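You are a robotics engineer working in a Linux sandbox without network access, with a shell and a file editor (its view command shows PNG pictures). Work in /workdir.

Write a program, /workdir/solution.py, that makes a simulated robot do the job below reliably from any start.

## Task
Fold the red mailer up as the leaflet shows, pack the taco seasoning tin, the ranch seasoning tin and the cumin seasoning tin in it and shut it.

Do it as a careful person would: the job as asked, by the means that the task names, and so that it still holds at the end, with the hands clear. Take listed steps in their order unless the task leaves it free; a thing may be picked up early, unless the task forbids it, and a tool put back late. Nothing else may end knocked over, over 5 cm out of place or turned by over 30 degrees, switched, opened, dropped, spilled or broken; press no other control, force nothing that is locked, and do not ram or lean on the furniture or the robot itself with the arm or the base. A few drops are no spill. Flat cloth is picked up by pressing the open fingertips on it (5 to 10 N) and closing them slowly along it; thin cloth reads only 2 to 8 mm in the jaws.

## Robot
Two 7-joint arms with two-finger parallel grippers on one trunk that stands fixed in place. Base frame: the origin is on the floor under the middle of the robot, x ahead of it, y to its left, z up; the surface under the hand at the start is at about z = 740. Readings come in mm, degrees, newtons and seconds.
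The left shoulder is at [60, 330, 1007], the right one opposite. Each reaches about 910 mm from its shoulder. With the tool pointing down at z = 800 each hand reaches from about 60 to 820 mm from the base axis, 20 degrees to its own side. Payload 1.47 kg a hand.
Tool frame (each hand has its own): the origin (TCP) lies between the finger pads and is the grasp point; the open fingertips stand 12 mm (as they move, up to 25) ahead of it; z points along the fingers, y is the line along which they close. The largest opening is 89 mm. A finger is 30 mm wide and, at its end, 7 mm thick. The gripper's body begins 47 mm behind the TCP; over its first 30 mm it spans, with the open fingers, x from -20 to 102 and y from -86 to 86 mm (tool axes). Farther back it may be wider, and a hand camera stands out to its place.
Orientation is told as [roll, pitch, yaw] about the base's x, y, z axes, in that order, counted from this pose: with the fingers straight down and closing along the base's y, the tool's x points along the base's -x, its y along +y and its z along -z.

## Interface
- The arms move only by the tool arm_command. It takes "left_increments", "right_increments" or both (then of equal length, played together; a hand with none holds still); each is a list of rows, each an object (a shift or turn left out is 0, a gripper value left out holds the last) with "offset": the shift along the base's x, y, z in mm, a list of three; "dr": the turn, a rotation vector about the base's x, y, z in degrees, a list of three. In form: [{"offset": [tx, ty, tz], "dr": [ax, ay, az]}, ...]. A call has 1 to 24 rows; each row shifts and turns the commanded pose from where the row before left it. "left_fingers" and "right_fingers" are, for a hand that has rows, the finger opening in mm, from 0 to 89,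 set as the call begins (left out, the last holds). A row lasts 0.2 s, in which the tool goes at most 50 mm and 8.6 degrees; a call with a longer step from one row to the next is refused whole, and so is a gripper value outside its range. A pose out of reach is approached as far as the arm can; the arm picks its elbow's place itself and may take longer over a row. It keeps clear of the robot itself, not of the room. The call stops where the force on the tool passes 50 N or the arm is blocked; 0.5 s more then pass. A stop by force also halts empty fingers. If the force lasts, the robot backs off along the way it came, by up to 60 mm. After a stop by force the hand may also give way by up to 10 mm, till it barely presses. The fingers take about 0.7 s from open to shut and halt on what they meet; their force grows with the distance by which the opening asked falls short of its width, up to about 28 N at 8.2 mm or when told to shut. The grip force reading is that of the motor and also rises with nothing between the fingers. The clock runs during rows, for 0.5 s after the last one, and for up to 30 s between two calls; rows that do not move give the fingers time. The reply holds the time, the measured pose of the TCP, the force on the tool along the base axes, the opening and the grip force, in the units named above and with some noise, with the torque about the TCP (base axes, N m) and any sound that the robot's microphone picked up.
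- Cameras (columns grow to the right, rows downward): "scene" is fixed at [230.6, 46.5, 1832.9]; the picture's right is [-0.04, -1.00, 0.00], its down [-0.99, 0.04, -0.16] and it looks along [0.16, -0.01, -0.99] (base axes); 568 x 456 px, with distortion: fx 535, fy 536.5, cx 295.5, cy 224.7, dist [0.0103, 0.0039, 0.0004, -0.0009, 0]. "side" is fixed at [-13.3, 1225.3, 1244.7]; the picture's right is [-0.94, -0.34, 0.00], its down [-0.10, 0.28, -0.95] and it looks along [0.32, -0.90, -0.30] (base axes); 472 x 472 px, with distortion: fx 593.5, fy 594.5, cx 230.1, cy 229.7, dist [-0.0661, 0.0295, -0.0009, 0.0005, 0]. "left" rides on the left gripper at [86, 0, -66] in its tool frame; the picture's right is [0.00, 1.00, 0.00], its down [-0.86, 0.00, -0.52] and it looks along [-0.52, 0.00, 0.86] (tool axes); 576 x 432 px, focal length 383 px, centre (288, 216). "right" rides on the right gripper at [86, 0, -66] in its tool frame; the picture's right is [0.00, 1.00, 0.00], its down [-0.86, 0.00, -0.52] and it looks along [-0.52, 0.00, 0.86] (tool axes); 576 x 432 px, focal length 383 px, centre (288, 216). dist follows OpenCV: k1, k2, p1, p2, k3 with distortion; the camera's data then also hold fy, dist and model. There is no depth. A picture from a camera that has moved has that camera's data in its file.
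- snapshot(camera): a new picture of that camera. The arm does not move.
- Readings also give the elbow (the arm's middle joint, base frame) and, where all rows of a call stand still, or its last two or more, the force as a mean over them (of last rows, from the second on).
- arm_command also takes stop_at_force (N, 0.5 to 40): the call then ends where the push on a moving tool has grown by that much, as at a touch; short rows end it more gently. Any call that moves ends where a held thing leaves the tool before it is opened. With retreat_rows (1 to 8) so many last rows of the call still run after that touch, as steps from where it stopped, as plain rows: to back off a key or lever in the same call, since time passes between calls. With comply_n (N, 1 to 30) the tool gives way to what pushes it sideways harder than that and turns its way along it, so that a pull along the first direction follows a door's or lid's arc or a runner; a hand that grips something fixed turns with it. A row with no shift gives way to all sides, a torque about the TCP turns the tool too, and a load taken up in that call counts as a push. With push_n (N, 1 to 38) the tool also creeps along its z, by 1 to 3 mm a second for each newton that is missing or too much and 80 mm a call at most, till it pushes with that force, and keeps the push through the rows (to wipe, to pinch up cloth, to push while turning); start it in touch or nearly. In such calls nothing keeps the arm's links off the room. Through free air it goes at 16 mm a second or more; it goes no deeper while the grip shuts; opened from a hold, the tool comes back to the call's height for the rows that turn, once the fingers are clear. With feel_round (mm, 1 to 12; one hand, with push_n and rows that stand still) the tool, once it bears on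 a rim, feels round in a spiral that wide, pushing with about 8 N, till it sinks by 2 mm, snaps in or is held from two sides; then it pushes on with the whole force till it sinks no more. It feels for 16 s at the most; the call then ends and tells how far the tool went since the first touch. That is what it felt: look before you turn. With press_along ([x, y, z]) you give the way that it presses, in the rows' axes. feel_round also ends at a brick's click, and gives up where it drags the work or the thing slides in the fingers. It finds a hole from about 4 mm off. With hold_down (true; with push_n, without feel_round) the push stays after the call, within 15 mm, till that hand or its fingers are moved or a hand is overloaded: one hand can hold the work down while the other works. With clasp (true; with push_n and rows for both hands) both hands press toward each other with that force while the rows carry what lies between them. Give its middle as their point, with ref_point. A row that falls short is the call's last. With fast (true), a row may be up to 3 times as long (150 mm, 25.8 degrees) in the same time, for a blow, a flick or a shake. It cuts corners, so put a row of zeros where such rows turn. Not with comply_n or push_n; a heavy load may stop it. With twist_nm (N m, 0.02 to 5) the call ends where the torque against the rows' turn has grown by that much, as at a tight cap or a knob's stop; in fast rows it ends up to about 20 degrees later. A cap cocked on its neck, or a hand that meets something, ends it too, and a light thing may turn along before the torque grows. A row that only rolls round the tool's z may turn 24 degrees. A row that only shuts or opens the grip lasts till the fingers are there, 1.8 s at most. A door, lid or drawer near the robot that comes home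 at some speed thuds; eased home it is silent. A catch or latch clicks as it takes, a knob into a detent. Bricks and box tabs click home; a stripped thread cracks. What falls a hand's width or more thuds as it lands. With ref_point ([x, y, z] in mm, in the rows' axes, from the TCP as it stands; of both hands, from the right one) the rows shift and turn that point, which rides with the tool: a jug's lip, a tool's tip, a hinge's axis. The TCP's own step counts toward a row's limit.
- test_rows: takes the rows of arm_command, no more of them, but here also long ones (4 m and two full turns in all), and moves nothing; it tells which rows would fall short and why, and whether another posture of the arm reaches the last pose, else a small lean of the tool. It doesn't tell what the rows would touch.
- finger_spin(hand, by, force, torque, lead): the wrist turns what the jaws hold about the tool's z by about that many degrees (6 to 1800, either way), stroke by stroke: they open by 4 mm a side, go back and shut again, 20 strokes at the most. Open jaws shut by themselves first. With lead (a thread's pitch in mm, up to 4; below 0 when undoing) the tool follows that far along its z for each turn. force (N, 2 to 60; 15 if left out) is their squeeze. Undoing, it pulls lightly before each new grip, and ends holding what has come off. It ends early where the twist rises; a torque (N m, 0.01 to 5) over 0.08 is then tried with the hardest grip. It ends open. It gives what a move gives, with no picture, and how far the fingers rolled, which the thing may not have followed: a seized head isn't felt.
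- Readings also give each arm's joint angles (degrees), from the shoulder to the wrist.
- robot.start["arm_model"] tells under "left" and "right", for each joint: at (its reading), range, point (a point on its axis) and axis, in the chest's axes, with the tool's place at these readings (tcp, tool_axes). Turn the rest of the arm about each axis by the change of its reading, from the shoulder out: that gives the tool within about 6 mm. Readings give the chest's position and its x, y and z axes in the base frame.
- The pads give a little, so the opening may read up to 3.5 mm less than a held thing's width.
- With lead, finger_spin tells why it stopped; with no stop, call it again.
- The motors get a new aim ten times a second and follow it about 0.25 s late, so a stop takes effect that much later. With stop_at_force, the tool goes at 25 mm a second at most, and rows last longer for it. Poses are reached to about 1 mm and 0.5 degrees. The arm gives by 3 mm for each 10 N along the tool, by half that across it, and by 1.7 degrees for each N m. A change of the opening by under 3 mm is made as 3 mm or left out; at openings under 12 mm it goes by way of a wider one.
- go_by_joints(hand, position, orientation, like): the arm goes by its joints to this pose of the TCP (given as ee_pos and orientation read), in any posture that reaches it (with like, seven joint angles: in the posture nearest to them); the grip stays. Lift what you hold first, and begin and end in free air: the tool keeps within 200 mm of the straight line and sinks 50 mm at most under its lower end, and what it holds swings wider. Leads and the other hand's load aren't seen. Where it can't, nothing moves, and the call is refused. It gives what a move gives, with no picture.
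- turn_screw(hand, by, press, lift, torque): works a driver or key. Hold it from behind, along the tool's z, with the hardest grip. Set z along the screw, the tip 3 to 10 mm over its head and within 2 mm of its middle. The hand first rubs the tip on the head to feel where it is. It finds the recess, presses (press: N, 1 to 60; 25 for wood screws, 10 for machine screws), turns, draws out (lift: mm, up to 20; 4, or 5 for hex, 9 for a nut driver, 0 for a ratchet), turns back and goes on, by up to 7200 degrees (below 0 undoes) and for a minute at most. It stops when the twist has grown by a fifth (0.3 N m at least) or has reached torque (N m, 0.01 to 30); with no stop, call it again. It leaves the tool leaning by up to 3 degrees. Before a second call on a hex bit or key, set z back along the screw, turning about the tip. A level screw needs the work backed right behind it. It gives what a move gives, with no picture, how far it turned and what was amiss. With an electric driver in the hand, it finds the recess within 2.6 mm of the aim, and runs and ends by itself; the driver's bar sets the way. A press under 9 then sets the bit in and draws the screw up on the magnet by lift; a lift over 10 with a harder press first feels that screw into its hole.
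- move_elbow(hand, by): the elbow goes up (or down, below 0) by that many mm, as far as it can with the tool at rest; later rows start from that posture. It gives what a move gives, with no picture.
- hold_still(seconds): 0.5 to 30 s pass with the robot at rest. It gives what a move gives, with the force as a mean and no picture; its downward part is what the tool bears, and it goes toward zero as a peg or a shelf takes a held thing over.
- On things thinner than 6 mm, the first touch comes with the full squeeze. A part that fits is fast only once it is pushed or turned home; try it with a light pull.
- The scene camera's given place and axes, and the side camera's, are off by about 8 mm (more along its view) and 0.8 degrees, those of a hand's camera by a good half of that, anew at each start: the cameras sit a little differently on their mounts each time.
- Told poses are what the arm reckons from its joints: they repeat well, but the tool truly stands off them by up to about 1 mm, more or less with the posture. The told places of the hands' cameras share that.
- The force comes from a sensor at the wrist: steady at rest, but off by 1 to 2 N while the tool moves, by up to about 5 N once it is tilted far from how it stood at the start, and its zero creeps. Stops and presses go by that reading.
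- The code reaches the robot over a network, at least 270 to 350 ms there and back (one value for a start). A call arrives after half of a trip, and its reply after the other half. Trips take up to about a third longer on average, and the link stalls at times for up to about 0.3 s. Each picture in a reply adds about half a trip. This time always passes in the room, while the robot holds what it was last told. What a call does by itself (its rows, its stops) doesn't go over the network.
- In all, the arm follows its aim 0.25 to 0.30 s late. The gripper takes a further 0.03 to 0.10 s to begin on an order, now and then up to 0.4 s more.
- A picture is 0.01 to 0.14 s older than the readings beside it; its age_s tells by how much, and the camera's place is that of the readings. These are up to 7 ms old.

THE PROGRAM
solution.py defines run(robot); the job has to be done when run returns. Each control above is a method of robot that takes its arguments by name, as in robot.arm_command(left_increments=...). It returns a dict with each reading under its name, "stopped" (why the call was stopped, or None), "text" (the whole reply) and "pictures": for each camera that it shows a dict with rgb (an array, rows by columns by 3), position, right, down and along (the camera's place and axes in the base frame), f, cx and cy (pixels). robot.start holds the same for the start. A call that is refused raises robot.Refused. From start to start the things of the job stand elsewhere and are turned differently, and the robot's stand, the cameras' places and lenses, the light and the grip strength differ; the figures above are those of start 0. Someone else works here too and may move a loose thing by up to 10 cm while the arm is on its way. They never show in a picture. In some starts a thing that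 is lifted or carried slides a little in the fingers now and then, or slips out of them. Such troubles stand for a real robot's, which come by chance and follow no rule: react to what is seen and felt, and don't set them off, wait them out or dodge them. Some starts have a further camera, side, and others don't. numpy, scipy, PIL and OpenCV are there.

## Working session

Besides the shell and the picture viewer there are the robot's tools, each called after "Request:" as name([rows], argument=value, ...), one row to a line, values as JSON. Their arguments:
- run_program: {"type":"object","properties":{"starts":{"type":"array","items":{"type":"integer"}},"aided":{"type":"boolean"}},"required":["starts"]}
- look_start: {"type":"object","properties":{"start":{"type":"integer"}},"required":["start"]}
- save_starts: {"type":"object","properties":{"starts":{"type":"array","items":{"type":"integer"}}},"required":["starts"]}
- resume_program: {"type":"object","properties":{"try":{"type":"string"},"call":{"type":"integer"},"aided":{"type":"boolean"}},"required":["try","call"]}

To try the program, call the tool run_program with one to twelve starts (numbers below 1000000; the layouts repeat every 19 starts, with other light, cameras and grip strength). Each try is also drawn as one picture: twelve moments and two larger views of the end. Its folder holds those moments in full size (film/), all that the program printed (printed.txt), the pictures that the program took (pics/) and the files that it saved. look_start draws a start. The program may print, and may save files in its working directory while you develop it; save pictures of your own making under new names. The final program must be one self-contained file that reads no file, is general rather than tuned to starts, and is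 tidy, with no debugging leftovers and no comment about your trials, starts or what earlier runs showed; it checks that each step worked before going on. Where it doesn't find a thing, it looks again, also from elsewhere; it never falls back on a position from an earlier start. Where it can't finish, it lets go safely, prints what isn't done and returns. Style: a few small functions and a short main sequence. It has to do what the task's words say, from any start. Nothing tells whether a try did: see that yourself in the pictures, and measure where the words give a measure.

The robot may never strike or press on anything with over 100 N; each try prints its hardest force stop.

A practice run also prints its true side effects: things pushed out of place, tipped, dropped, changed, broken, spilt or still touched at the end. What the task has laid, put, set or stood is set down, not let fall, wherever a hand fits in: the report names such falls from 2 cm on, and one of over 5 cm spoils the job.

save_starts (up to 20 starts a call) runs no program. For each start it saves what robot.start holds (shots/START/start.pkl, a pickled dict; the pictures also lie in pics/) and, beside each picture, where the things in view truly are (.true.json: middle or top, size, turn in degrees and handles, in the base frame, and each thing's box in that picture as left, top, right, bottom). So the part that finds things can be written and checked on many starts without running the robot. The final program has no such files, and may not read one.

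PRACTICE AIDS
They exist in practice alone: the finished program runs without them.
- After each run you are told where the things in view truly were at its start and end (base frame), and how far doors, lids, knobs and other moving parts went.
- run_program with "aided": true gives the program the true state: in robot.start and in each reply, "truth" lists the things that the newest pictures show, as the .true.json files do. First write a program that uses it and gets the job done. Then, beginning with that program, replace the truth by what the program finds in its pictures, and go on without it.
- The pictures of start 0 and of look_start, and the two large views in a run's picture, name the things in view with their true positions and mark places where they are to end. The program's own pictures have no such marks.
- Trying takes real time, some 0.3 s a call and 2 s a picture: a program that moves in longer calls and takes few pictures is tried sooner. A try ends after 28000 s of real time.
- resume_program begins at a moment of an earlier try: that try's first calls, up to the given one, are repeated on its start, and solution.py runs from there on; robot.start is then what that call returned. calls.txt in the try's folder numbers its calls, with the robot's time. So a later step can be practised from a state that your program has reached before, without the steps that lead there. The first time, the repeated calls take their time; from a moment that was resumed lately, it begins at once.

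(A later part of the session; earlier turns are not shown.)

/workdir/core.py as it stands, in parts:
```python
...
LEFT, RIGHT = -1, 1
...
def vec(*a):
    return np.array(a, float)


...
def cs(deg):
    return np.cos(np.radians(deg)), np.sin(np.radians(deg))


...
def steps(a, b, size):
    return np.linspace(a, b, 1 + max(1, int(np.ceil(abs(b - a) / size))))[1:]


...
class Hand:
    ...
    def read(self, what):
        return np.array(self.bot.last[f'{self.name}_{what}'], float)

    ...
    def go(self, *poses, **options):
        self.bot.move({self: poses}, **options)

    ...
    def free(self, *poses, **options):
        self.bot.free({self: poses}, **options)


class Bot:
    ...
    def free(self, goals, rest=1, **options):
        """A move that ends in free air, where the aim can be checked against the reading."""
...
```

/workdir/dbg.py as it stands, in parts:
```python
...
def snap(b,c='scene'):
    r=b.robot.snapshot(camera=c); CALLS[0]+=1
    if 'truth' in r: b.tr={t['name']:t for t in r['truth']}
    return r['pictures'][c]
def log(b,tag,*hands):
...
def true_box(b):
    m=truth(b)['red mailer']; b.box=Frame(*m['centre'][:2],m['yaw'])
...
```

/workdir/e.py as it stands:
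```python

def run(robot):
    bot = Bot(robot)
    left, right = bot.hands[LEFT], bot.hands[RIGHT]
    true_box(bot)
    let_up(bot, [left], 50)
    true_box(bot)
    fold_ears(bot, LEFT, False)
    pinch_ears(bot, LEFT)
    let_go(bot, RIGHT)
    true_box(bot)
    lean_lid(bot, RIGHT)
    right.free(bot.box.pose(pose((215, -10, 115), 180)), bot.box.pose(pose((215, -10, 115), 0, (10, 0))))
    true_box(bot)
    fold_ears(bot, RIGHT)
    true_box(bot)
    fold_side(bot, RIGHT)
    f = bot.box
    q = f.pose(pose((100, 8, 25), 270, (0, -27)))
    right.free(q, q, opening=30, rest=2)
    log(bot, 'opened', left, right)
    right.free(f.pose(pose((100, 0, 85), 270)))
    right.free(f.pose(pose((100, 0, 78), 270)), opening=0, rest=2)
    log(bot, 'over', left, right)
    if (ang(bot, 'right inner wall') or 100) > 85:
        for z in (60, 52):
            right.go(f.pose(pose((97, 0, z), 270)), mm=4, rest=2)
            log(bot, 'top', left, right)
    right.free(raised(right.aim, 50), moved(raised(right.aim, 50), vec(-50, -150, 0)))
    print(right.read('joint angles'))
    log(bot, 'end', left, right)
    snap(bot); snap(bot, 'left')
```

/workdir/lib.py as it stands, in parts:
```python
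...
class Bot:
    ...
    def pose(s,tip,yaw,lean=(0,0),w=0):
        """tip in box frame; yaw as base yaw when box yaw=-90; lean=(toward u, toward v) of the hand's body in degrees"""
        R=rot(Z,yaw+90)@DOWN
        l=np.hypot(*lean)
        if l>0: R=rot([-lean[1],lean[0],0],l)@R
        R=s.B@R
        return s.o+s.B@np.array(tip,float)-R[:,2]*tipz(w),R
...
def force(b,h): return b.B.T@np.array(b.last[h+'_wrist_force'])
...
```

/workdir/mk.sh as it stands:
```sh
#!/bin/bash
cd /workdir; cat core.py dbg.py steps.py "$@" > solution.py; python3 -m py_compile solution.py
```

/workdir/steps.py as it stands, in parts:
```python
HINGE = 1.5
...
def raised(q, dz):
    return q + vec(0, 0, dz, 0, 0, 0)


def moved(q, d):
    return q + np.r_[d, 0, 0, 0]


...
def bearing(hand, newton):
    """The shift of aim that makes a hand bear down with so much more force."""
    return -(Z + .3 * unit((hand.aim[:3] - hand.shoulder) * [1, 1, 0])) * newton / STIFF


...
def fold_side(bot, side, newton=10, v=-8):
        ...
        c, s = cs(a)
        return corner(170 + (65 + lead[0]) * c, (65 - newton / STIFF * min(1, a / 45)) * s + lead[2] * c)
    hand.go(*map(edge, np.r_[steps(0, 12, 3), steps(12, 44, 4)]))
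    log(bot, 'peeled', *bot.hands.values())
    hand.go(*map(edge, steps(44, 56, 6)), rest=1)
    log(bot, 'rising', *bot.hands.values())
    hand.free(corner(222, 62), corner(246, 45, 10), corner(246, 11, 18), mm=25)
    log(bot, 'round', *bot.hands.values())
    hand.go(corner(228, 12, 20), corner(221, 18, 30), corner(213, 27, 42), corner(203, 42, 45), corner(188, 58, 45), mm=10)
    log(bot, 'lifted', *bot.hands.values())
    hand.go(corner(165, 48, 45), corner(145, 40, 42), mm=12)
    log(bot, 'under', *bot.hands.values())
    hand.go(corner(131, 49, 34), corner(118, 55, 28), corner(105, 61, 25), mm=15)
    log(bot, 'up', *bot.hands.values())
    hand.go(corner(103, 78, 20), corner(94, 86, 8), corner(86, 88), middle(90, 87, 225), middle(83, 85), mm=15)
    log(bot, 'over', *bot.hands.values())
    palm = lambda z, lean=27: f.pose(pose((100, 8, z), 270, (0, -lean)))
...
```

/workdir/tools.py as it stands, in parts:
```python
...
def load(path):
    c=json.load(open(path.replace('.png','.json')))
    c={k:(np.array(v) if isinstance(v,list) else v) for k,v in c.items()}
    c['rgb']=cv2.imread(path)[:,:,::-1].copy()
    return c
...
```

```bash
cd /workdir; ls runs | tail -12; sed -n '/^def fold_side/,/^def let_go/p' runs/031_start11/solution.py; cut -c1-230 runs/031_start11/printed.txt | tail -32; echo; cut -c1-230 runs/038_start11/printed.txt | tail -32
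```

```text
027_start4
028_start11
029_start11
030_start11
031_start11
032_start11
033_start11
034_start11
035_start11
036_start11
037_start11
038_start11
def fold_side(bot, side, newton=10, v=-8):
    f, hand, holder = bot.box.seen_from(side), bot.hands[side], bot.hands[-side]
    corner = lambda u, z, lean=0: f.pose(pose((u, v, z), 180, (lean, 0), (-PAD, 0, 0)))
    middle = lambda u, z, az=270: f.pose(pose((u, v, z), az))
    hand.free(at_height(hand.aim, 60), f.pose(pose((270, -20, 90), 180 if side == LEFT else 0)), f.pose(pose((262, v, 60), 180)), opening=0)
    held_at = holder.tip()
    bite(hand, corner(235, 0), -f.axes @ X, newton)
    f.origin = f.origin + f.axes @ X * (f.local(hand.tip() - holder.tip() + held_at)[0] - PAD - 234.3)
    lead = (hand.aim - corner(235, 0))[:3]
    print('shift', bot.box.local(f.origin), lead @ f.axes)
    lift = [(234.8, 3), (234.5, 6), (234.1, 9), (233.5, 12), (232.4, 16), (231, 20), (229, 24), (226.5, 28), (220, 38, 8), (211, 50, 18)]
    hand.go(*[moved(corner(*p), lead * np.interp(p[1], [20, 50], [1, 0])) for p in lift])
    log(bot, 'peeled', *bot.hands.values())
    hand.go(corner(190, 68, 25), corner(165, 84, 25), mm=15)
    log(bot, 'rising', *bot.hands.values())
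    hand.free(corner(200, 75, 28), corner(245, 55, 35), corner(248, 21, 35), mm=25)
    log(bot, 'round', *bot.hands.values())
    hand.go(corner(222, 22, 37), corner(205, 28, 45), corner(185, 42, 45), mm=12)
    log(bot, 'under', *bot.hands.values())
    hand.go(corner(165, 58, 42), corner(143, 72, 32), corner(120, 84, 18), mm=15)
    log(bot, 'rising', *bot.hands.values())
    hand.go(corner(103, 93, 5), corner(88, 98), middle(90, 94, 225), middle(83, 86), mm=15)
    log(bot, 'up', *bot.hands.values())
    for opening, way in ((52, [(83, 86), (95, 82)]), (76, [(95, 82), (95, 56)]), (52, [(83, 56), (83, 46), (89, 38)]), (40, [(89, 38), (91, 30), (96, 25)]), (26, [(96, 24), (100, 24)]), (0, [(100, 24)])):
        try:
            hand.go(*[middle(*p) for p in way], opening=opening, mm=8, rest=1 + 2 * (opening == 0))
        except Stopped:
            pass
        log(bot, 'roll %.1f' % hand.read('width'), *bot.hands.values())
    snap(bot, hand.name)


def let_go(bot, side):
5 211s push L(-100.7,4.5,3.7)F(-0.8,1.2,14.8) R(248.7,-7.5,0.3)F(4.2,0.6,0.8) B=92 F=92 Lbe=89 Lfe=89
6 212s push L(-101.1,4.4,3.7)F(-1.7,0.9,14.6) R(248.2,-7.7,0.2)F(8.9,-0.3,2.4) B=92 F=92 Lbe=89 Lfe=89
7 214s push L(-101.6,4.2,3.6)F(-2.6,0.9,14.9) R(247.8,-8.2,0.3)F(8.7,0.1,0.3) B=92 F=92 Lbe=89 Lfe=89
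shift [-1.06849606e+00  1.49552811e-14  0.00000000e+00] [-6.24324531  0.40845508  0.84154487]
8 217s peeled L(-102.9,4.3,3.7)F(-5.0,-0.3,16.8) R(225.4,-8.0,45.5)F(3.5,-0.5,0.6) B=92 F=92 Lbe=89 Lfe=89 Ri=25 Ro=3 Rt=20 box[-3  0  0]/0/t0
9 218s rising L(-102.9,4.3,3.7)F(-4.4,0.1,17.1) R(177.6,-8.6,78.0)F(1.4,-0.7,-0.3) B=92 Lbe=89 Lfe=89 Ri=45 Rw=-1 Ro=21 Rt=25 box[-3  0  1]/0/t0
10 221s round L(-102.8,4.3,3.7)F(-4.0,0.7,15.6) R(259.6,-8.5,11.8)F(-0.2,-0.0,-0.4) B=92 F=92 Lbe=89 Lfe=89 Ri=19 Ro=4 Rt=8 box[-3  0  0]/0/t0
11 223s under L(-102.6,4.3,3.7)F(-3.8,0.3,15.7) R(194.8,-7.7,31.1)F(1.4,0.4,-0.5) B=92 F=92 Lbe=90 Lfe=89 Ri=25 Ro=15 Rt=13 box[-2 -1  1]/0/t0
12 226s rising L(-102.6,4.3,3.7)F(-3.1,1.1,15.3) R(134.0,-7.9,80.1)F(1.5,-0.6,1.6) Lbe=90 Lfe=89 Rbe=92 Rfe=93 Ri=38 Rw=-1 Ro=62 Rt=22 B~92 box[-2 -1  0]/0/t0
13 230s up L(-102.4,4.4,3.7)F(-3.6,0.6,15.5) R(80.8,-8.1,87.6)F(0.5,0.0,3.4) Lbe=90 Lfe=89 Lid=-3 Rbe=89 Rfe=93 Ri=45 Rw=-4 Ro=84 Rt=24 B~91 box[-2 -1  0]/0/t0
14 231s roll 51.4 L(-102.2,4.4,3.7)F(-3.4,0.2,16.0) R(93.4,-8.5,82.6)F(-1.0,0.3,2.1) Lbe=90 Lfe=89 Rbe=90 Rfe=93 Ri=54 Rw=-3 Ro=86 Rt=26 B~90 box[-2 -1  0]/0/t0
15 233s roll 75.9 L(-102.2,4.4,3.8)F(-3.4,0.2,15.5) R(93.6,-8.2,56.4)F(-0.0,0.5,1.7) Lbe=90 Lfe=89 Rbe=90 Rfe=93 Ri=86 Rw=-3 Ro=87 Rt=26 B~91 box[-2 -1  0]/0/t0
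16 236s roll 52.5 L(-101.8,4.5,4.0)F(-2.7,0.7,15.9) R(86.7,-7.9,38.7)F(-2.6,1.1,1.0) F=92 Lbe=90 Lfe=90 Rbe=90 Rfe=93 Ri=108 Rw=-2 Ro=87 Rt=23 B~91 box[-2 -1  0]/0/t0
17 237s roll 39.9 L(-101.6,4.4,3.9)F(-2.1,0.5,15.9) R(94.5,-8.4,25.9)F(-2.1,0.9,2.3) Lbe=90 Lfe=90 Rbe=90 Rfe=90 Ri=131 Rw=-2 Ro=90 Rt=21 B~91 box[-2 -1  0]/0/t0
18 239s roll 26.9 L(-99.2,3.9,4.0)F(1.1,-0.1,14.8) R(95.7,-9.4,23.4)F(-6.5,0.9,-1.3) Lbe=89 Lfe=89 Rbe=90 Rfe=90 Ri=136 Rw=-2 Ro=90 Rt=22 B~92 box[ 1 -2  1]/0/t0
19 241s roll 14.3 L(-98.8,3.8,4.0)F(1.6,-0.4,14.9) R(99.5,-8.6,23.8)F(0.9,-1.4,0.4) Lbe=89 Lfe=88 Rbe=90 Rfe=90 Ri=130 Rw=-3 Ro=91 Rt=42 B~91 box[ 2 -2  0]/0/t0
21 244s opened L(-99.0,3.9,4.0)F(1.0,-0.3,15.1) R(98.5,-8.5,24.6)F(-1.3,0.5,-0.2) Lbe=88 Lfe=88 Rbe=90 Rfe=90 Ri=118 Rw=-2 Ro=90 Rt=42 B~91 box[ 2 -1  0]/0/t0
22 246s end L(-99.0,3.8,3.6)F(1.2,-0.6,14.7) R(248.8,-6.1,113.7)F(-0.2,0.2,-0.1) B=92 F=92 Lbe=88 Lfe=88 Ri=75 Rw=-1 Rt=23 box[ 2 -1  1]/0/t0 rq[36, -10, -23, 143, -6, 47, -162]

19 172s settle L(-99.9,2.7,9.2)F(-0.1,1.5,14.5) R(68.7,-62.4,25.6)F(-0.3,1.3,-0.1) B=92 F=92 Lbe=90 Lfe=90 box[ 0 -2  1]/0/t0
23 187s lid back R(65.6,81.8,116.1)F(-1.5,-3.2,0.7) B=92 F=92 Lbe=89 Lfe=88 Lid=-28 T=1 box[2 6 1]/3/t0
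24 189s lid set R(130.3,-9.9,124.6)F(0.3,0.4,-0.3) B=92 F=92 Lbe=89 Lfe=88 box[2 5 1]/2/t0
29 207s ear L(-102.1,4.7,8.9)F(-0.3,2.2,13.3) R(65.8,40.9,11.7)F(0.1,-2.9,-1.4) B=92 F=92 Lbe=89 Lfe=88 Rbe=159 box[-1  4  2]/2/t1 rq[69, 21, -34, 138, -8, 8, 137]
30 210s ear set R(149.7,-5.3,29.5)F(0.0,0.0,-0.5) Lbe=89 Lfe=88 Rbe=94 B~87 box[-1  2  1]/1/t0
32 217s ear L(-103.3,4.4,8.7)F(-2.5,1.7,14.1) R(68.7,-37.4,12.5)F(0.1,0.9,-0.2) F=92 Lbe=89 Lfe=89 Rbe=93 Rfe=158 B~87 box[-3 -1  1]/-1/t0
33 219s ear set R(150.7,-9.8,29.9)F(-0.4,0.3,-0.6) Lbe=89 Lfe=89 Rbe=93 Rfe=98 Rw=-1 B~87 box[-3 -1  1]/-1/t0
38 232s push L(-100.1,3.4,8.7)F(-1.7,1.9,13.7) R(249.4,-7.7,-0.1)F(4.6,0.3,0.9) B=92 F=92 Lbe=89 Lfe=89
39 233s push L(-100.4,3.3,8.7)F(-2.5,1.8,14.1) R(249.1,-7.9,0.0)F(9.2,-0.0,2.3) B=92 F=92 Lbe=89 Lfe=89
shift [-3.72724739e-01  3.57041026e-15  0.00000000e+00] [-5.95676036  0.25900233  0.14154487]
40 236s peeled L(-101.4,3.3,8.6)F(-4.0,1.1,14.2) R(231.4,-8.7,43.4)F(7.6,-0.4,4.5) B=92 F=92 Lbe=89 Lfe=89 Ri=30 Rt=14 Rsum~44@3
41 238s rising L(-101.5,3.3,8.6)F(-4.0,1.2,14.6) R(220.3,-8.5,51.8)F(5.5,-1.1,5.4) B=92 F=92 Lbe=89 Lfe=89 Ri=46 Rt=12 Rsum~58@3
42 240s round L(-101.4,3.3,8.6)F(-3.6,0.7,14.8) R(260.7,-7.4,6.5)F(-0.0,0.3,-0.3) B=92 F=92 Lbe=89 Lfe=89 Ri=19 Rsum~19@1
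43 243s lifted L(-101.3,3.3,8.6)F(-3.8,0.9,14.7) R(199.8,-8.5,46.9)F(2.1,0.7,-0.7) B=92 F=92 Lbe=89 Lfe=89 Ri=38 Ro=15 Rt=10 Rsum~62@22
44 245s under L(-101.3,3.3,8.6)F(-3.1,1.2,13.7) R(157.2,-9.2,30.1)F(2.1,0.5,0.4) Lbe=89 Lfe=89 Rbe=93 Rfe=98 Ri=115 Ro=8 Rt=12 B~87 Rsum~135@13
45 247s up L(-101.3,3.2,8.6)F(-3.5,0.8,14.6) R(118.6,-9.1,54.8)F(0.5,0.2,0.3) Lbe=89 Lfe=89 Rbe=93 Rfe=98 Ri=125 Rw=-1 Ro=3 Rt=8 B~87 Rsum~136@6
46 251s over L(-101.2,3.2,8.6)F(-3.0,0.9,14.3) R(82.3,-9.3,85.5)F(-0.4,0.8,0.0) B=92 Lbe=89 Lfe=89 Lid=-11 Rbe=93 Rfe=98 Rw=-1
47 253s roll 52.1 L(-101.1,3.2,8.6)F(-3.0,0.8,14.4) R(94.2,-9.5,82.5)F(-0.2,0.1,0.0) B=92 Lbe=89 Lfe=89 Rbe=93 Rfe=98 Rw=-1
48 255s roll 75.9 L(-101.1,3.2,8.6)F(-3.2,0.9,14.8) R(94.6,-9.8,55.7)F(-0.1,0.3,-0.1) Lbe=89 Lfe=89 Rbe=93 Rfe=98 Ri=66 Rw=-1 B~87 Rsum~67@3
49 257s roll 52.1 L(-101.0,3.2,8.6)F(-2.9,0.6,14.2) R(88.7,-9.7,37.9)F(-0.2,0.2,0.1) F=92 Lbe=89 Lfe=89 Rbe=93 Rfe=98 Ri=66 Rw=-1 B~87 Rsum~67@3
50 259s roll 39.9 L(-101.0,3.2,8.6)F(-2.9,0.6,14.8) R(95.8,-9.7,25.1)F(-0.3,0.5,-0.1) Lbe=89 Lfe=89 Rbe=93 Rfe=98 Ri=65 Rw=-1 B~87 Rsum~67@3
51 260s roll 25.9 L(-100.9,3.2,8.5)F(-2.7,1.1,14.7) R(99.4,-10.2,24.6)F(-0.1,0.1,-0.3) Lbe=89 Lfe=89 Rbe=93 Rfe=98 Ri=65 Rw=-1 B~87 Rsum~67@3
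52 262s roll 3.1 L(-99.7,3.1,8.4)F(-0.6,1.1,13.6) R(100.0,-9.9,24.2)F(-1.0,-0.4,0.1) Lbe=90 Lfe=90 Rbe=90 Rfe=90 Ri=65 Rw=-1 B~87 Rsum~66@3
53 265s roll 16.8 L(-99.7,3.1,8.4)F(-0.6,1.2,13.3) R(99.0,6.9,24.2)F(-0.2,-0.3,-0.2) Lbe=90 Lfe=90 Rbe=90 Rfe=90 Ri=65 Rw=-1 B~87 Rsum~66@3 rq[73, 12, -44, 146, -68, 6, -81]
54 266s roll 16.8 L(-99.6,3.2,8.4)F(-0.8,0.8,14.1) R(99.1,6.6,14.8)F(-0.2,0.2,0.1) Lbe=90 Lfe=90 Rbe=90 Rfe=90 Ri=65 B~87 Rsum~66@3 rq[73, 15, -44, 145, -70, 4, -77]
55 267s roll 16.8 L(-99.6,3.2,8.4)F(-0.8,0.8,14.0) R(99.5,5.8,10.0)F(1.0,-0.7,4.7) Lbe=90 Lfe=90 Rbe=90 Rfe=90 Ri=65 B~87 Rsum~65@2 rq[76, 17, -48, 145, -70, 2, -77]
56 269s roll 17.1 L(-99.6,3.2,8.4)F(-0.3,1.5,13.4) R(99.3,5.8,9.7)F(3.2,-3.8,20.5) Lbe=90 Lfe=90 Rbe=90 Rfe=90 Ri=65 B~87 Rsum~65@2 rq[76, 17, -47, 145, -70, 2, -77]
57 270s roll 3.1 L(-99.6,3.2,8.3)F(-0.2,1.8,12.3) R(99.8,5.6,10.0)F(3.9,-4.2,17.0) Lbe=90 Lfe=90 Rbe=91 Rfe=91 Ri=65 B~87 Rsum~65@2 rq[75, 17, -47, 145, -69, 2, -78]
59 272s opened L(-99.6,3.1,8.3)F(-0.7,1.0,12.8) R(100.4,6.4,24.9)F(0.2,0.0,-0.3) Lbe=90 Lfe=90 Rbe=91 Rfe=91 Ri=65 Rw=-1 B~87 Rsum~65@2 rq[75, 12, -45, 146, -66, 6, -82]
61 276s over L(-99.6,3.1,8.3)F(-0.5,0.8,13.7) R(100.7,-0.1,77.8)F(0.2,0.5,-0.3) Lbe=90 Lfe=90 Rbe=91 Rfe=91 Ri=65 Rw=-1 B~87 Rsum~65@2
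[  42.   -22.2  -27.8  149.6  -13.5   50.8 -154.3]
62 278s end L(-99.5,3.1,8.3)F(-0.5,1.0,13.1) R(251.4,-47.5,128.2)F(-0.2,0.2,0.2) B=92 F=92 Lbe=90 Lfe=90 Lid=-11 Ri=65 Rsum~65@2
```

```bash
cd /workdir; cut -c1-230 runs/034_start11/printed.txt | tail -28; python3 -c "
import json
t=json.load(open('shots/11/pics/000_scene.true.json'))
for x in (t if isinstance(t,list) else t.get('things',t)): print(str(x)[:330])
"; cat f.sh; cat fake.py | head -70; cat t3.py
```

```text
5 211s push L(-100.7,4.5,3.7)F(-0.8,1.2,14.8) R(248.7,-7.5,0.3)F(4.2,0.6,0.8) B=92 F=92 Lbe=89 Lfe=89 Lid=-1
6 212s push L(-101.1,4.4,3.7)F(-1.7,0.9,14.6) R(248.2,-7.7,0.2)F(8.9,-0.3,2.4) B=92 F=92 Lbe=89 Lfe=89 Lid=-1
7 214s push L(-101.6,4.2,3.6)F(-2.6,0.9,14.9) R(247.8,-8.2,0.3)F(8.7,0.1,0.3) B=92 F=92 Lbe=89 Lfe=89 Lid=-1
shift [-1.06849606e+00  1.49552811e-14  0.00000000e+00] [-6.24324531  0.40845508  0.84154487]
8 217s peeled L(-103.1,4.4,3.7)F(-5.7,0.1,16.8) R(225.3,-8.1,45.6)F(4.0,-1.3,0.9) B=92 F=92 Lbe=89 Lfe=89 Rfe=93 Ri=25 Ro=3 Rsum~48@8 box[-3  0  0]/0/t0
9 218s rising L(-103.0,4.4,3.7)F(-5.0,0.3,16.0) R(177.4,-8.8,78.1)F(1.5,0.6,-0.1) B=92 F=92 Lbe=89 Lfe=89 Rfe=93 Ri=44 Ro=21 Rsum~92@29 box[-3  0  1]/0/t0
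10 221s round L(-102.8,4.4,3.7)F(-4.7,-0.1,16.4) R(259.5,-8.1,12.2)F(-0.1,-0.0,-0.4) B=92 F=92 Lbe=90 Lfe=89 Lid=-1 Ri=18 Ro=4 Rsum~31@7 box[-3 -1  0]/0/t0
11 224s under L(-102.7,4.4,3.7)F(-4.7,0.4,15.9) R(166.7,-8.2,20.0)F(7.3,-0.9,2.0) B=92 Lbe=90 Lfe=89 Rbe=92 Rfe=93 Ri=16 Ro=29 Rsum~56@37 box[-3 -1  0]/0/t0
12 226s up L(-102.9,4.4,3.7)F(-4.6,0.6,15.5) R(116.7,-7.5,56.6)F(3.6,0.5,4.1) B=92 Lbe=90 Lfe=89 Rbe=90 Rfe=93 Ri=-4 Ro=89 box[-3  0  0]/0/t0
13 229s crease L(-102.5,4.4,3.6)F(-4.2,0.6,15.9) R(103.2,-7.5,74.0)F(6.0,-1.3,4.3) B=92 Lbe=90 Lfe=90 Rbe=90 Rfe=93 Ri=28 Ro=90 Rsum~134@71 box[-3 -1  0]/0/t0
14 231s crease L(-102.6,4.3,3.8)F(-5.2,0.1,16.7) R(95.0,-6.3,69.8)F(13.4,-5.4,15.9) B=92 Lbe=90 Lfe=90 Rbe=94 Rfe=95 Ri=12 Ro=91 Rsum~155@69 box[-3  0  0]/0/t0
15 233s crease L(-102.7,4.4,3.9)F(-4.9,0.3,16.2) R(93.4,-5.0,68.4)F(11.0,-5.4,27.9) B=92 Lbe=90 Lfe=90 Rbe=91 Rfe=93 Ri=26 Ro=90 Rsum~181@67 box[-3  0  0]/0/t0
16 234s crease L(-102.3,4.4,4.0)F(-3.8,0.7,16.2) R(90.7,-4.2,67.4)F(5.5,-1.2,25.2) Lbe=91 Lfe=90 Lid=-2 Rbe=90 Rfe=93 Ri=38 Ro=90 B~90 Rsum~196@67 box[-3  0  0]/0/t0
   TEXT right hand out of reach, approached as far as the arm can: row 2 (row 2: the arm would meet the other arm; short by 2.0 mm and 4.0 degrees)
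17 235s crease L(-103.2,4.6,3.8)F(-5.6,0.5,16.1) R(88.6,-4.5,65.6)F(3.3,0.3,21.4) Lbe=90 Lfe=89 Lid=-1 Rbe=90 Rfe=93 Ri=45 Ro=90 B~91 Rsum~205@67 box[-3  0  0]/0/t0
18 237s crease L(-103.5,4.6,3.8)F(-7.2,0.3,17.2) R(88.7,-4.2,65.2)F(6.5,-3.3,31.2) Lbe=89 Lfe=89 Lid=-1 Rbe=90 Rfe=93 Ri=44 Ro=90 B~91 Rsum~206@67 box[-3  0  0]/0/t0
19 240s crease L(-103.5,4.7,3.8)F(-7.0,0.3,17.1) R(89.0,-4.2,65.0)F(6.6,-3.6,31.5) Lbe=89 Lfe=89 Lid=-1 Rbe=90 Rfe=93 Ri=43 Ro=89 B~91 Rsum~205@66 box[-3  0  0]/0/t0
20 245s crease L(-102.6,4.5,3.6)F(-4.2,0.1,16.7) R(88.1,-10.7,71.5)F(0.3,-0.3,2.3) B=92 Lbe=90 Lfe=90 Rbe=90 Rfe=93 Ri=27 Ro=88 Rsum~176@68 box[-3  0  0]/0/t0
21 247s roll 75.6 L(-102.5,4.5,3.6)F(-4.0,0.3,15.7) R(95.1,-9.8,75.0)F(-0.1,0.8,0.5) B=92 Lbe=90 Lfe=90 Rbe=90 Rfe=93 Ri=29 Ro=88 Rsum~175@68 box[-3  0  0]/0/t0
22 248s roll 75.9 L(-102.5,4.4,3.7)F(-3.6,0.4,15.8) R(95.1,-9.6,55.7)F(0.3,0.5,2.0) B=92 Lbe=90 Lfe=90 Rbe=90 Rfe=93 Ri=43 Ro=87 Rsum~198@67 box[-3  0  0]/0/t0
23 250s roll 52.5 L(-101.8,4.5,4.0)F(-3.0,0.2,16.0) R(88.6,-10.7,38.5)F(-2.2,-0.3,1.0) F=91 Lbe=90 Lfe=90 Rbe=90 Rfe=93 Ri=53 Ro=87 B~91 Rsum~220@66 box[-2 -1  0]/0/t0
24 252s roll 40.9 L(-101.5,4.4,4.0)F(-2.3,0.6,16.2) R(95.1,-9.3,23.6)F(-2.2,1.7,1.9) F=91 Lbe=90 Lfe=90 Rbe=90 Rfe=90 Ri=78 Ro=88 B~91 Rsum~244@66 box[-2 -1  0]/0/t0
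25 254s roll 26.2 L(-100.7,4.6,3.8)F(-1.4,0.6,15.5) R(99.7,-11.5,18.8)F(-3.2,-0.3,0.7) F=91 Lbe=90 Lfe=90 Rbe=90 Rfe=90 Ri=93 Ro=89 B~91 Rsum~259@66 box[-1 -2  0]/-1/t0
26 256s roll 9.1 L(-99.5,4.1,4.0)F(1.0,0.4,14.6) R(100.9,-10.5,19.5)F(0.1,0.5,3.9) F=91 Lbe=89 Lfe=89 Rbe=90 Rfe=90 Ri=111 Ro=90 B~91 Rsum~270@67
27 257s roll 9.1 L(-99.6,4.1,4.0)F(0.5,0.7,14.6) R(100.9,-10.4,19.4)F(5.5,-7.0,21.4) F=91 Lbe=89 Lfe=89 Rbe=90 Rfe=90 Ri=111 Ro=90 B~91 Rsum~271@67
29 260s opened L(-99.6,4.0,3.9)F(0.7,0.3,14.8) R(100.7,-10.6,10.5)F(-0.0,0.2,0.2) Lbe=89 Lfe=89 Rbe=90 Rfe=90 Ri=110 Ro=90 Rt=69 B~91 Rsum~269@67 box[ 1 -2  0]/0/t0
30 262s end L(-99.6,4.0,3.9)F(0.2,-0.4,15.8) R(250.4,-8.2,100.9)F(-0.1,-0.0,-0.4) B=91 F=91 Lbe=89 Lfe=89 Lid=-1 Ro=90 Rt=69 box[ 1 -2  0]/0/t0 rq[14, -6, -3, 140, 1, 49, -168]
{'name': 'red mailer', 'centre': [448.0, 17.0, 741.0], 'size': [206.0, 123.0, 3.0], 'yaw': -97.0, 'tilt': 0, 'foot_top_z': [740.0, 743.0], 'box': [255, 261, 355, 350]}
{'name': 'taco seasoning tin', 'centre': [744.0, 251.0, 757.0], 'size': [47.0, 47.0, 34.0], 'yaw': -36.0, 'tilt': 0, 'foot_top_z': [740.0, 774.0], 'box': [141, 256, 164, 278]}
{'name': 'red mailer inside', 'top': [452.0, 16.0, 743.0], 'size': [162.0, 96.0], 'yaw': -97.0}
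{'name': 'ranch seasoning tin', 'centre': [614.0, 229.0, 757.0], 'size': [47.0, 47.0, 34.0], 'yaw': -119.0, 'tilt': 0, 'foot_top_z': [740.0, 774.0], 'box': [180, 293, 202, 315]}
{'name': 'cumin seasoning tin', 'centre': [521.0, -308.0, 757.0], 'size': [47.0, 47.0, 34.0], 'yaw': 75.0, 'tilt': 0, 'foot_top_z': [740.0, 774.0], 'box': [377, 190, 393, 201]}
{'name': 'red mailer right wall top', 'centre': [427.0, -152.0, 741.0], 'moves': 'turns', 'axis': [-0.99, 0.12, 0.0], 'pivot': [428.0, -148.0, 741.0], 'now': 0.0, 'shut_open': [90.0, 0.0], 'box': [350, 248, 377, 289]}
{'name': 'red mailer right inner wall', 'centre': [423.0, -186.0, 741.0], 'handles': [[420.0, -209.0, 741.0]], 'moves': 'turns', 'axis': [-0.99, 0.12, 0.0], 'pivot': [427.0, -155.0, 741.0], 'now': 0.0, 'shut_open': [90.0, 0.0], 'box': [351, 241, 397, 288]}
{'name': 'red mailer right outer wall', 'centre': [431.0, -117.0, 741.0], 'moves': 'turns', 'axis': [-0.99, 0.12, 0.0], 'pivot': [435.0, -86.0, 741.0], 'now': 0.0, 'shut_open': [90.0, 0.0], 'box': [327, 247, 376, 304]}
{'name': 'red mailer right back ear', 'centre': [523.0, -121.0, 741.0], 'handles': [[517.0, -142.0, 741.0]], 'moves': 'turns', 'axis': [-0.99, 0.12, 0.0], 'pivot': [529.0, -94.0, 741.0], 'now': 0.0, 'shut_open': [90.0, 0.0], 'box': [313, 235, 344, 261]}
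{'name': 'red mailer right front ear', 'centre': [341.0, -99.0, 741.0], 'handles': [[342.0, -121.0, 741.0]], 'moves': 'turns', 'axis': [-0.99, 0.12, 0.0], 'pivot': [342.0, -71.0, 741.0], 'now': -0.0, 'shut_open': [90.0, 0.0], 'box': [354, 294, 383, 326]}
{'name': 'red mailer right lid wing', 'centre': [618.0, -120.0, 741.0], 'handles': [[628.0, -144.0, 741.0]], 'moves': 'turns', 'axis': [-0.99, 0.12, 0.0], 'pivot': [618.0, -97.0, 741.0], 'now': 0.0, 'shut_open': [90.0, 0.0], 'box': [286, 201, 317, 241]}
{'name': 'red mailer back wall', 'centre': [540.0, 6.0, 741.0], 'moves': 'turns', 'axis': [-0.12, -0.99, 0.0], 'pivot': [509.0, 9.0, 741.0], 'now': -0.0, 'shut_open': [90.0, 0.0], 'box': [243, 241, 326, 304]}
{'name': 'red mailer front wall', 'centre': [355.0, 28.0, 741.0], 'moves': 'turns', 'axis': [0.12, 0.99, 0.0], 'pivot': [386.0, 24.0, 741.0], 'now': 0.0, 'shut_open': [90.0, 0.0], 'box': [282, 305, 368, 373]}
{'name': 'red mailer lid', 'centre': [631.0, -5.0, 741.0], 'moves': 'turns', 'axis': [-0.12, -0.99, 0.0], 'pivot': [571.0, 2.0, 741.0], 'now': -0.0, 'shut_open': [90.0, 0.0], 'box': [221, 202, 310, 280]}
{'name': 'red mailer left outer wall', 'centre': [464.0, 151.0, 741.0], 'moves': 'turns', 'axis': [0.99, -0.12, 0.0], 'pivot': [460.0, 119.0, 741.0], 'now': 0.0, 'shut_open': [90.0, 0.0], 'box': [231, 305, 281, 365]}
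{'name': 'red mailer left back ear', 'centre': [554.0, 132.0, 741.0], 'handles': [[553.0, 155.0, 741.0]], 'moves': 'turns', 'axis': [0.99, -0.12, 0.0], 'pivot': [553.0, 105.0, 741.0], 'now': 0.0, 'shut_open': [90.0, 0.0], 'box': [226, 283, 255, 315]}
for a in "0 (350,0,-90)" "2 (443,0,-90)"; do python3 fake.py $a | sed 's/   TEXT/\nTEXT/g' | grep -v "^$" | cut -c1-${1:-170}; echo; done
"""kinematic dry run: checks row limits, reach and joint limits"""
import pickle,sys,json,numpy as np
from scipy.spatial.transform import Rotation as Rot
import lib
class Refused(Exception): pass
class Fake:
    Refused=Refused
    def __init__(s,n,box=None):
        s.start=pickle.load(open(f'shots/{n}/start.pkl','rb')); s.st=dict(s.start); s.t=0; s.n=0
        s.st['truth']=json.load(open(f'shots/{n}/pics/000_scene.true.json'))['things']
        for t in s.st['truth']:
            if 'now' in t: t['now']=0.
        s.st['truth']+=[{'name':'red mailer back wall',"now":60},{'name':'red mailer front wall',"now":60}]
        if box: s.st['truth'][0].update(centre=[*box[:2],741],yaw=box[2])
        s.start=dict(s.st); s.q={h:np.array(s.st[h+'_joint angles']) for h in('left','right')}; s.mind=1e9
    def arm_command(s,**k):
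        s.n+=1; txt=[]; n=max(len(k.get(h+'_increments',[])) for h in s.q); assert 1<=n<=24
        dmin=1e9
        for i in range(n):
            for h in s.q:
                if h+'_increments' not in k: continue
                r=k[h+'_increments'][i]
                assert np.linalg.norm(r['offset'])<=50 and np.linalg.norm(r['dr'])<=8.6,(s.n,r)
                p=np.array(s.st[h+'_ee_pos'])+r['offset']; R=Rot.from_rotvec(r['dr'],degrees=True).as_matrix()@lib.ori2R(s.st[h+'_orientation'])
                s.st[h+'_ee_pos']=p; s.st[h+'_orientation']=lib.R2ori(R)
                s.q[h],e=lib.ik(h,p,R,s.q[h],12)
                q=s.q[h]
                if (abs(q[6])>168 or abs(q[5])<12 or q[3]>177) and not txt: txt.append(f'{h} near limit row {i} {p.round()} {q.round()}')
                if e>3 and not txt: txt.append(f'{h} short {e:.0f} row {i} {p.round()} {s.q[h].round()}')
            P={h:lib.fk(h,s.q[h])[2] for h in s.q}
            seg=lambda P:np.vstack([np.linspace(P[3],P[4],8),np.linspace(P[4],P[6],4)])
            dmin=min(dmin,np.linalg.norm(seg(P['left'])[:,None]-seg(P['right'])[None],axis=2).min())
        if dmin<128: txt.append(f'arms {dmin:.0f} '+' '.join(str(P[h][[3,4,6]].round().astype(int).tolist()) for h in P))
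        for h in s.q:
            if h+'_fingers' in k: s.st[h+'_width']=k[h+'_fingers']
            s.st[h+'_joint angles']=list(s.q[h])
        s.t+=n*.2+.9; s.st.update(t=s.t,text='\n'.join(txt),stopped=None); return dict(s.st)
    def snapshot(s,camera): s.t+=.5; return dict(s.st,pictures={camera:s.start['pictures'].get(camera)})
    def hold_still(s,seconds): s.t+=seconds; return dict(s.st)
if __name__=='__main__':
    import solution
    solution.log=lambda b,tag,*h: print(tag,'%.0f'%b.last['t'],end='; ')
    solution.press=lambda b,hs,n,gap=5,*a,**k: [h.shift(-solution.Z*gap) for h in hs]
    solution.run(Fake(int(sys.argv[1]),eval(sys.argv[2]) if len(sys.argv)>2 else None))
import sys,numpy as np,fake,solution as S
S.log=lambda b,tag,*h: print(tag,[b.hands[1].read('joint angles').round().astype(int).tolist()])
S.bite=lambda h,q,n,N,holder=None: h.go(S.raised(q,30),q)
for n,x in((0,350),(2,443)):
    r=fake.Fake(n,(x,0,-90)); bot=S.Bot(r); S.true_box(bot)
    bot.free({h:[S.park(h)] for h in bot.hands.values()})
    bot.hands[-1].free(bot.box.seen_from(-1).pose(S.pose((100,5,30),180)),bot.box.seen_from(-1).pose(S.pose((100,5,6),270)))
    bot.hands[1].free(bot.box.pose(S.pose((150,-10,30),0)));S.lean_lid(bot,1);S.fold_side(bot,1)
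```

```bash
cd /workdir; python3 - <<'E'
s=open('steps.py').read()
a=s.index("    hand.go(corner(228, 12, 20)"); b=s.index("def let_go")
s=s[:a]+'''    hand.go(corner(228, 12, 20), corner(223, 19, 30), corner(219, 28, 38), corner(213, 41, 45), corner(204, 56, 45), mm=10)
    log(bot, 'lifted', *bot.hands.values())

    def arc(a):
        c, s = cs(a)
        r = np.interp(a, [28, 90], [114, 100])
        return corner(103.3 + r * c, HINGE + r * s, np.interp(a, [28, 50, 80, 95], [45, 32, 10, 0]))
    hand.go(*map(arc, steps(28, 63, 7)))
    log(bot, 'rising', *bot.hands.values())
    hand.go(*map(arc, steps(63, 99, 7)), middle(90, 95, 225), middle(83, 86), mm=15)
    log(bot, 'over', *bot.hands.values())
    palm = lambda z, lean=27: f.pose(pose((98, 8, z), 270, (0, -lean)))

    def step(opening, *way):
        try:
            hand.go(*way, opening=opening, mm=8, rest=1 + 2 * (opening < 12))
        except Stopped as why:
            pass
        log(bot, 'roll %.1f' % hand.read('width'), *bot.hands.values())

    def bear(newton):
        for _ in range(5):
            miss = newton - (hand.force() - zero)[2]
            if miss < 3:
                break
            step(hand.opening, moved(hand.aim, bearing(hand, min(miss, 14)) * ([1, 1, 1] if miss < newton - 3 else [0, 0, 1])))
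    zero = hand.force()
    for opening, way in ((52, [middle(83, 86), middle(95, 82)]), (76, [middle(95, 82), middle(95, 56)]), (52, [middle(83, 56), middle(83, 46), middle(89, 38)]), (40, [middle(89, 38), middle(91, 30), middle(96, 25)]), (26, [middle(96, 24), middle(96, 24)]), (0, [middle(98, 24)]),
                         (18, [middle(98, 24), palm(24)])):
        step(opening, *way)
    step(18, palm(14))
    bear(30)
    snap(bot, hand.name)
    step(13, hand.aim)
    bear(34)
    step(10, hand.aim)
    bear(34)
    holder.go(holder.aim, opening=30, rest=3)
    log(bot, 'holder open', *bot.hands.values())
    bear(36)
    step(0, hand.aim)
    snap(bot, hand.name)


'''+s[b:]
open('steps.py','w').write(s)
open('e.py','w').write('''

def run(robot):
    bot = Bot(robot)
    left, right = bot.hands[LEFT], bot.hands[RIGHT]
    true_box(bot)
    fold_side(bot, RIGHT)
    f = bot.box
    q = f.pose(pose((100, 8, 25), 270, (0, -27)))
    right.free(q, q, opening=30, rest=2)
    log(bot, 'opened', left, right)
    right.free(f.pose(pose((100, 0, 85), 270)))
    right.free(raised(right.aim, 50), moved(raised(right.aim, 50), vec(-50, -150, 0)))
    log(bot, 'end', left, right)
    snap(bot); snap(bot, 'left')
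''')
E
./mk.sh e.py; python3 t3.py | tail -30; cat runs/038_start11/calls.txt | sed -n '30,36p' | cut -c1-150
```

```text
roll 40.0 [[32, 13, 0, 135, 0, 33, -148]]
roll 26.0 [[32, 13, 0, 135, 0, 33, -148]]
roll 0.0 [[32, 12, 0, 135, 0, 33, -148]]
   TEXT right near limit row 3 [438. -99. 787.] [  36.    9.   -7.  145.  -48.   12. -104.]
roll 18.0 [[35, 10, -6, 143, -78, 12, -76]]
roll 18.0 [[31, 12, -2, 142, -83, 12, -71]]
roll 18.0 [[30, 13, -1, 142, -86, 12, -68]]
roll 18.0 [[29, 15, -1, 141, -89, 12, -65]]
roll 18.0 [[29, 16, 0, 140, -92, 13, -62]]
roll 18.0 [[29, 18, 0, 139, -94, 13, -60]]
roll 18.0 [[29, 19, 0, 138, -97, 13, -57]]
roll 13.0 [[29, 19, 0, 138, -97, 13, -57]]
roll 13.0 [[29, 20, 0, 138, -99, 13, -54]]
roll 13.0 [[29, 22, 0, 137, -102, 13, -52]]
roll 13.0 [[29, 23, 0, 136, -104, 13, -49]]
roll 13.0 [[29, 25, 0, 135, -106, 13, -47]]
roll 13.0 [[29, 26, 0, 135, -108, 14, -44]]
roll 10.0 [[29, 26, 0, 135, -109, 14, -44]]
roll 10.0 [[29, 27, 0, 134, -111, 14, -42]]
roll 10.0 [[30, 29, 0, 133, -112, 14, -40]]
roll 10.0 [[30, 30, 0, 132, -114, 14, -38]]
roll 10.0 [[30, 31, 0, 131, -116, 15, -36]]
roll 10.0 [[30, 33, 0, 131, -118, 15, -34]]
holder open [[30, 33, 0, 131, -118, 15, -34]]
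roll 10.0 [[30, 34, 0, 130, -119, 15, -32]]
roll 10.0 [[30, 35, 0, 129, -121, 16, -31]]
roll 10.0 [[31, 37, 0, 128, -122, 16, -29]]
roll 10.0 [[31, 38, 0, 128, -123, 16, -27]]
roll 10.0 [[31, 39, 0, 127, -125, 17, -26]]
roll 0.0 [[31, 39, 0, 127, -125, 17, -26]]
30 86.5 s arm_command
31 89.5 s arm_command
32 91.6 s arm_command
33 94.2 s arm_command
34 99.9 s arm_command
35 102.9 s arm_command
36 113.8 s hold_still
```

```bash
cd /workdir; sed -n '72,75p' runs/038_start11/calls.txt
```

```text
72 217.3 s arm_command
73 219.4 s arm_command
74 225.1 s arm_command
75 226.6 s arm_command
```

Request:
resume_program(try="030_start11", call=69, aided=true)

```text
start 11: the program ran to its end; ended at 265 s after 36 calls; force stops 2, the hardest at 53 N; side effects: none; picture: runs/039_start11/film.png
truly, at the start (base frame, mm): red mailer middle [448.0, 17.0, 741.0], turned -97.0 degrees; taco seasoning tin middle [744.0, 251.0, 757.0], turned -36.0 degrees; red mailer inside top [452.0, 16.0, 743.0], turned -97.0 degrees; ranch seasoning tin middle [614.0, 229.0, 757.0], turned -119.0 degrees; cumin seasoning tin middle [521.0, -308.0, 757.0], turned 75.0 degrees; red mailer right wall top middle [427.0, -152.0, 741.0], turned to 0.0 degrees (shut 90.0, open 0.0); red mailer right inner wall middle [423.0, -186.0, 741.0], turned to 0.0 degrees (shut 90.0, open 0.0); red mailer right outer wall middle [431.0, -117.0, 741.0], turned to 0.0 degrees (shut 90.0, open 0.0); red mailer right back ear middle [523.0, -121.0, 741.0], turned to 0.0 degrees (shut 90.0, open 0.0); red mailer right front ear middle [341.0, -99.0, 741.0], turned to -0.0 degrees (shut 90.0, open 0.0); red mailer right lid wing middle [618.0, -120.0, 741.0], turned to 0.0 degrees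 (shut 90.0, open 0.0); red mailer back wall middle [540.0, 6.0, 741.0], turned to -0.0 degrees (shut 90.0, open 0.0); red mailer front wall middle [355.0, 28.0, 741.0], turned to 0.0 degrees (shut 90.0, open 0.0); red mailer lid middle [631.0, -5.0, 741.0], turned to -0.0 degrees (shut 90.0, open 0.0); red mailer left outer wall middle [464.0, 151.0, 741.0], turned to 0.0 degrees (shut 90.0, open 0.0); red mailer left back ear middle [554.0, 132.0, 741.0], turned to 0.0 degrees (shut 90.0, open 0.0)
truly, at the end (base frame, mm): red mailer middle [441.0, -14.0, 741.0], turned -88.0 degrees; taco seasoning tin middle [744.0, 251.0, 757.0], turned -36.0 degrees; red mailer inside top [445.0, -14.0, 743.0], turned -88.0 degrees; ranch seasoning tin middle [614.0, 229.0, 757.0], turned -119.0 degrees; cumin seasoning tin middle [521.0, -308.0, 757.0], turned 75.0 degrees; red mailer left back ear middle [481.0, 99.0, 776.0], turned to 64.2 degrees (shut 90.0, open 0.0); red mailer left outer wall middle [437.0, 121.0, 742.0], turned to 0.6 degrees (shut 90.0, open 0.0); red mailer left front ear middle [387.0, 86.0, 781.0], turned to 85.9 degrees (shut 90.0, open 0.0); red mailer left wall top middle [436.0, 155.0, 742.0], turned to 0.7 degrees (shut 90.0, open 0.0); red mailer left inner wall middle [435.0, 190.0, 743.0], turned to 0.6 degrees (shut 90.0, open 0.0); red mailer left lid wing middle [523.0, 104.0, 863.0], turned to 0.1 degrees (shut 90.0, open 0.0); red mailer back wall middle [509.0, -12.0, 773.0], turned to 79.2 degrees (shut 90.0, open 0.0); red mailer front wall middle [365.0, -17.0, 769.0], turned to 62.3 degrees (shut 90.0, open 0.0); red mailer right wall top middle [446.0, -157.0, 795.0], turned to 33.9 degrees (shut 90.0, open 0.0); red mailer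 right inner wall middle [445.0, -129.0, 810.0], turned to 71.3 degrees (shut 90.0, open 0.0); red mailer lid middle [527.0, -12.0, 862.0], turned to -0.7 degrees (shut 90.0, open 0.0)
truly, parts that move: red mailer right wall top turns from 90 (shut) to 0 (open) degrees: 0 at the start, 0 to 33.9 on the way, 33.9 at the end; red mailer right inner wall turns from 90 (shut) to 0 (open) degrees: 0 at the start, 0 to 141.3 on the way, 71.3 at the end; red mailer right outer wall turns from 90 (shut) to 0 (open) degrees: 0 at the start, -0.1 to 90.5 on the way, 86.7 at the end; red mailer right back ear turns from 90 (shut) to 0 (open) degrees: 0 at the start, 0 to 91.7 on the way, 88.8 at the end; red mailer right front ear turns from 90 (shut) to 0 (open) degrees: -0 at the start, -0 to 92.7 on the way, 84.8 at the end; red mailer right lid wing turns from 90 (shut) to 0 (open) degrees: 0 at the start, 0 to 0 on the way, 0 at the end; red mailer back wall turns from 90 (shut) to 0 (open) degrees: -0 at the start, -0 to 92.2 on the way, 79.2 at the end; red mailer front wall turns from 90 (shut) to 0 (open) degrees: 0 at the start, 0 to 92.1 on the way, 62.3 at the end
7, 12, -27, 144, -75, 9, -74]
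21 245s roll 19.2 L(-100.4,4.4,4.0)F(-0.4,1.1,14.3) R(97.3,6.3,17.7)F(0.7,-0.2,33.6) F=92 Lbe=88 Lfe=87 Rbe=90 Rfe=90 Ri=127 Ro=90 B~91 Rsum~259@70 box[1 3 0]/2/t0 rq[56, 12, -26, 144, -72, 9, -77]
   TEXT stopped in row 2 (right hand): the force on the tool passed its limit at 51 N (the readings are from after the stop); the commanded pose is now the measured one
23 247s roll 16.1 L(-100.5,5.0,4.4)F(-0.4,-0.1,0.4) R(98.9,4.4,17.5)F(0.8,-1.0,4.9) F=91 Lbe=88 Lfe=87 Rbe=90 Rfe=90 Ri=127 Ro=90 B~91 Rsum~263@70 box[1 3 1]/2/t0 rq[56, 11, -25, 144, -68, 10, -80]
24 248s roll 15.7 L(-100.5,4.3,4.1)F(-1.1,0.3,0.0) R(98.8,4.9,17.0)F(3.3,-4.6,21.0) F=91 Lbe=88 Lfe=88 Rbe=90 Rfe=90 Ri=125 Ro=90 B~91 Rsum~263@69 box[1 3 1]/2/t0 rq[56, 12, -25, 144, -69, 10, -80]
25 250s roll 15.0 L(-100.3,4.5,4.8)F(-1.3,-0.1,1.3) R(99.0,4.8,16.0)F(2.7,-1.7,38.8) F=91 Lbe=89 Lfe=88 Rbe=90 Rfe=90 Ri=119 Ro=90 B~91 Rsum~264@68 box[1 3 1]/2/t0 rq[55, 12, -25, 144, -69, 10, -79]
   TEXT stopped in row 1 (right hand): the force on the tool passed its limit at 53 N (the readings are from after the stop); the commanded pose is now the measured one
26 251s roll 11.5 L(-100.8,5.2,6.0)F(-1.4,1.1,0.8) R(100.8,2.3,15.2)F(-0.4,-1.9,6.5) F=91 Lbe=89 Lfe=88 Rbe=90 Rfe=90 Ri=120 Ro=90 B~91 Rsum~269@68 box[1 2 2]/1/t1 rq[55, 11, -24, 145, -64, 11, -83]
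27 252s roll 11.5 L(-100.5,3.9,5.8)F(-1.4,0.3,0.3) R(100.8,3.6,15.2)F(1.1,-2.4,21.4) F=91 Lbe=89 Lfe=88 Rbe=90 Rfe=90 Ri=119 Ro=90 B~91 Rsum~269@68 box[0 2 1]/2/t1 rq[55, 12, -25, 145, -67, 10, -80]
28 254s roll 11.5 L(-100.5,3.8,6.0)F(-1.1,0.4,0.7) R(101.0,3.8,14.3)F(1.9,1.0,38.8) F=91 Lbe=89 Lfe=88 Rbe=90 Rfe=90 Ri=112 Ro=90 B~91 Rsum~269@67 box[0 2 1]/2/t1 rq[55, 12, -25, 145, -68, 9, -79]
29 256s holder open L(-100.0,4.1,6.0)F(-0.1,-0.0,0.2) R(100.9,3.7,14.2)F(2.7,-0.3,37.7) F=91 Lbe=76 Lfe=86 Rbe=90 Rfe=90 Ri=111 Ro=90 B~92 Rsum~269@67 box[0 2 1]/2/t1 rq[55, 12, -25, 145, -68, 9, -78]
30 258s roll 11.9 L(-99.9,4.3,6.1)F(-0.1,0.1,0.2) R(100.9,3.7,14.1)F(3.9,-3.3,37.1) F=91 Lbe=76 Lfe=86 Rbe=90 Rfe=90 Ri=111 Ro=90 B~92 Rsum~269@67 box[0 2 1]/2/t1 rq[55, 12, -25, 145, -68, 9, -80]
32 260s opened L(-99.8,4.6,5.8)F(-0.0,0.1,0.2) R(99.6,11.0,25.4)F(0.0,-0.2,-0.4) F=81 Lbe=68 Lfe=86 Lo=1 Rbe=89 Rfe=89 Ri=103 Ro=89 B~87 Rsum~249@73 box[9 4 3]/4/t1 rq[56, 11, -28, 144, -79, 9, -72]
34 264s end L(-99.7,4.6,5.8)F(0.2,0.1,0.0) R(250.2,-47.6,135.3)F(0.2,0.3,-0.2) B=79 F=62 Lbe=64 Lfe=86 Rfe=85 Ri=71 Rsum~157@58 box[15  0  0]/3/t0
```

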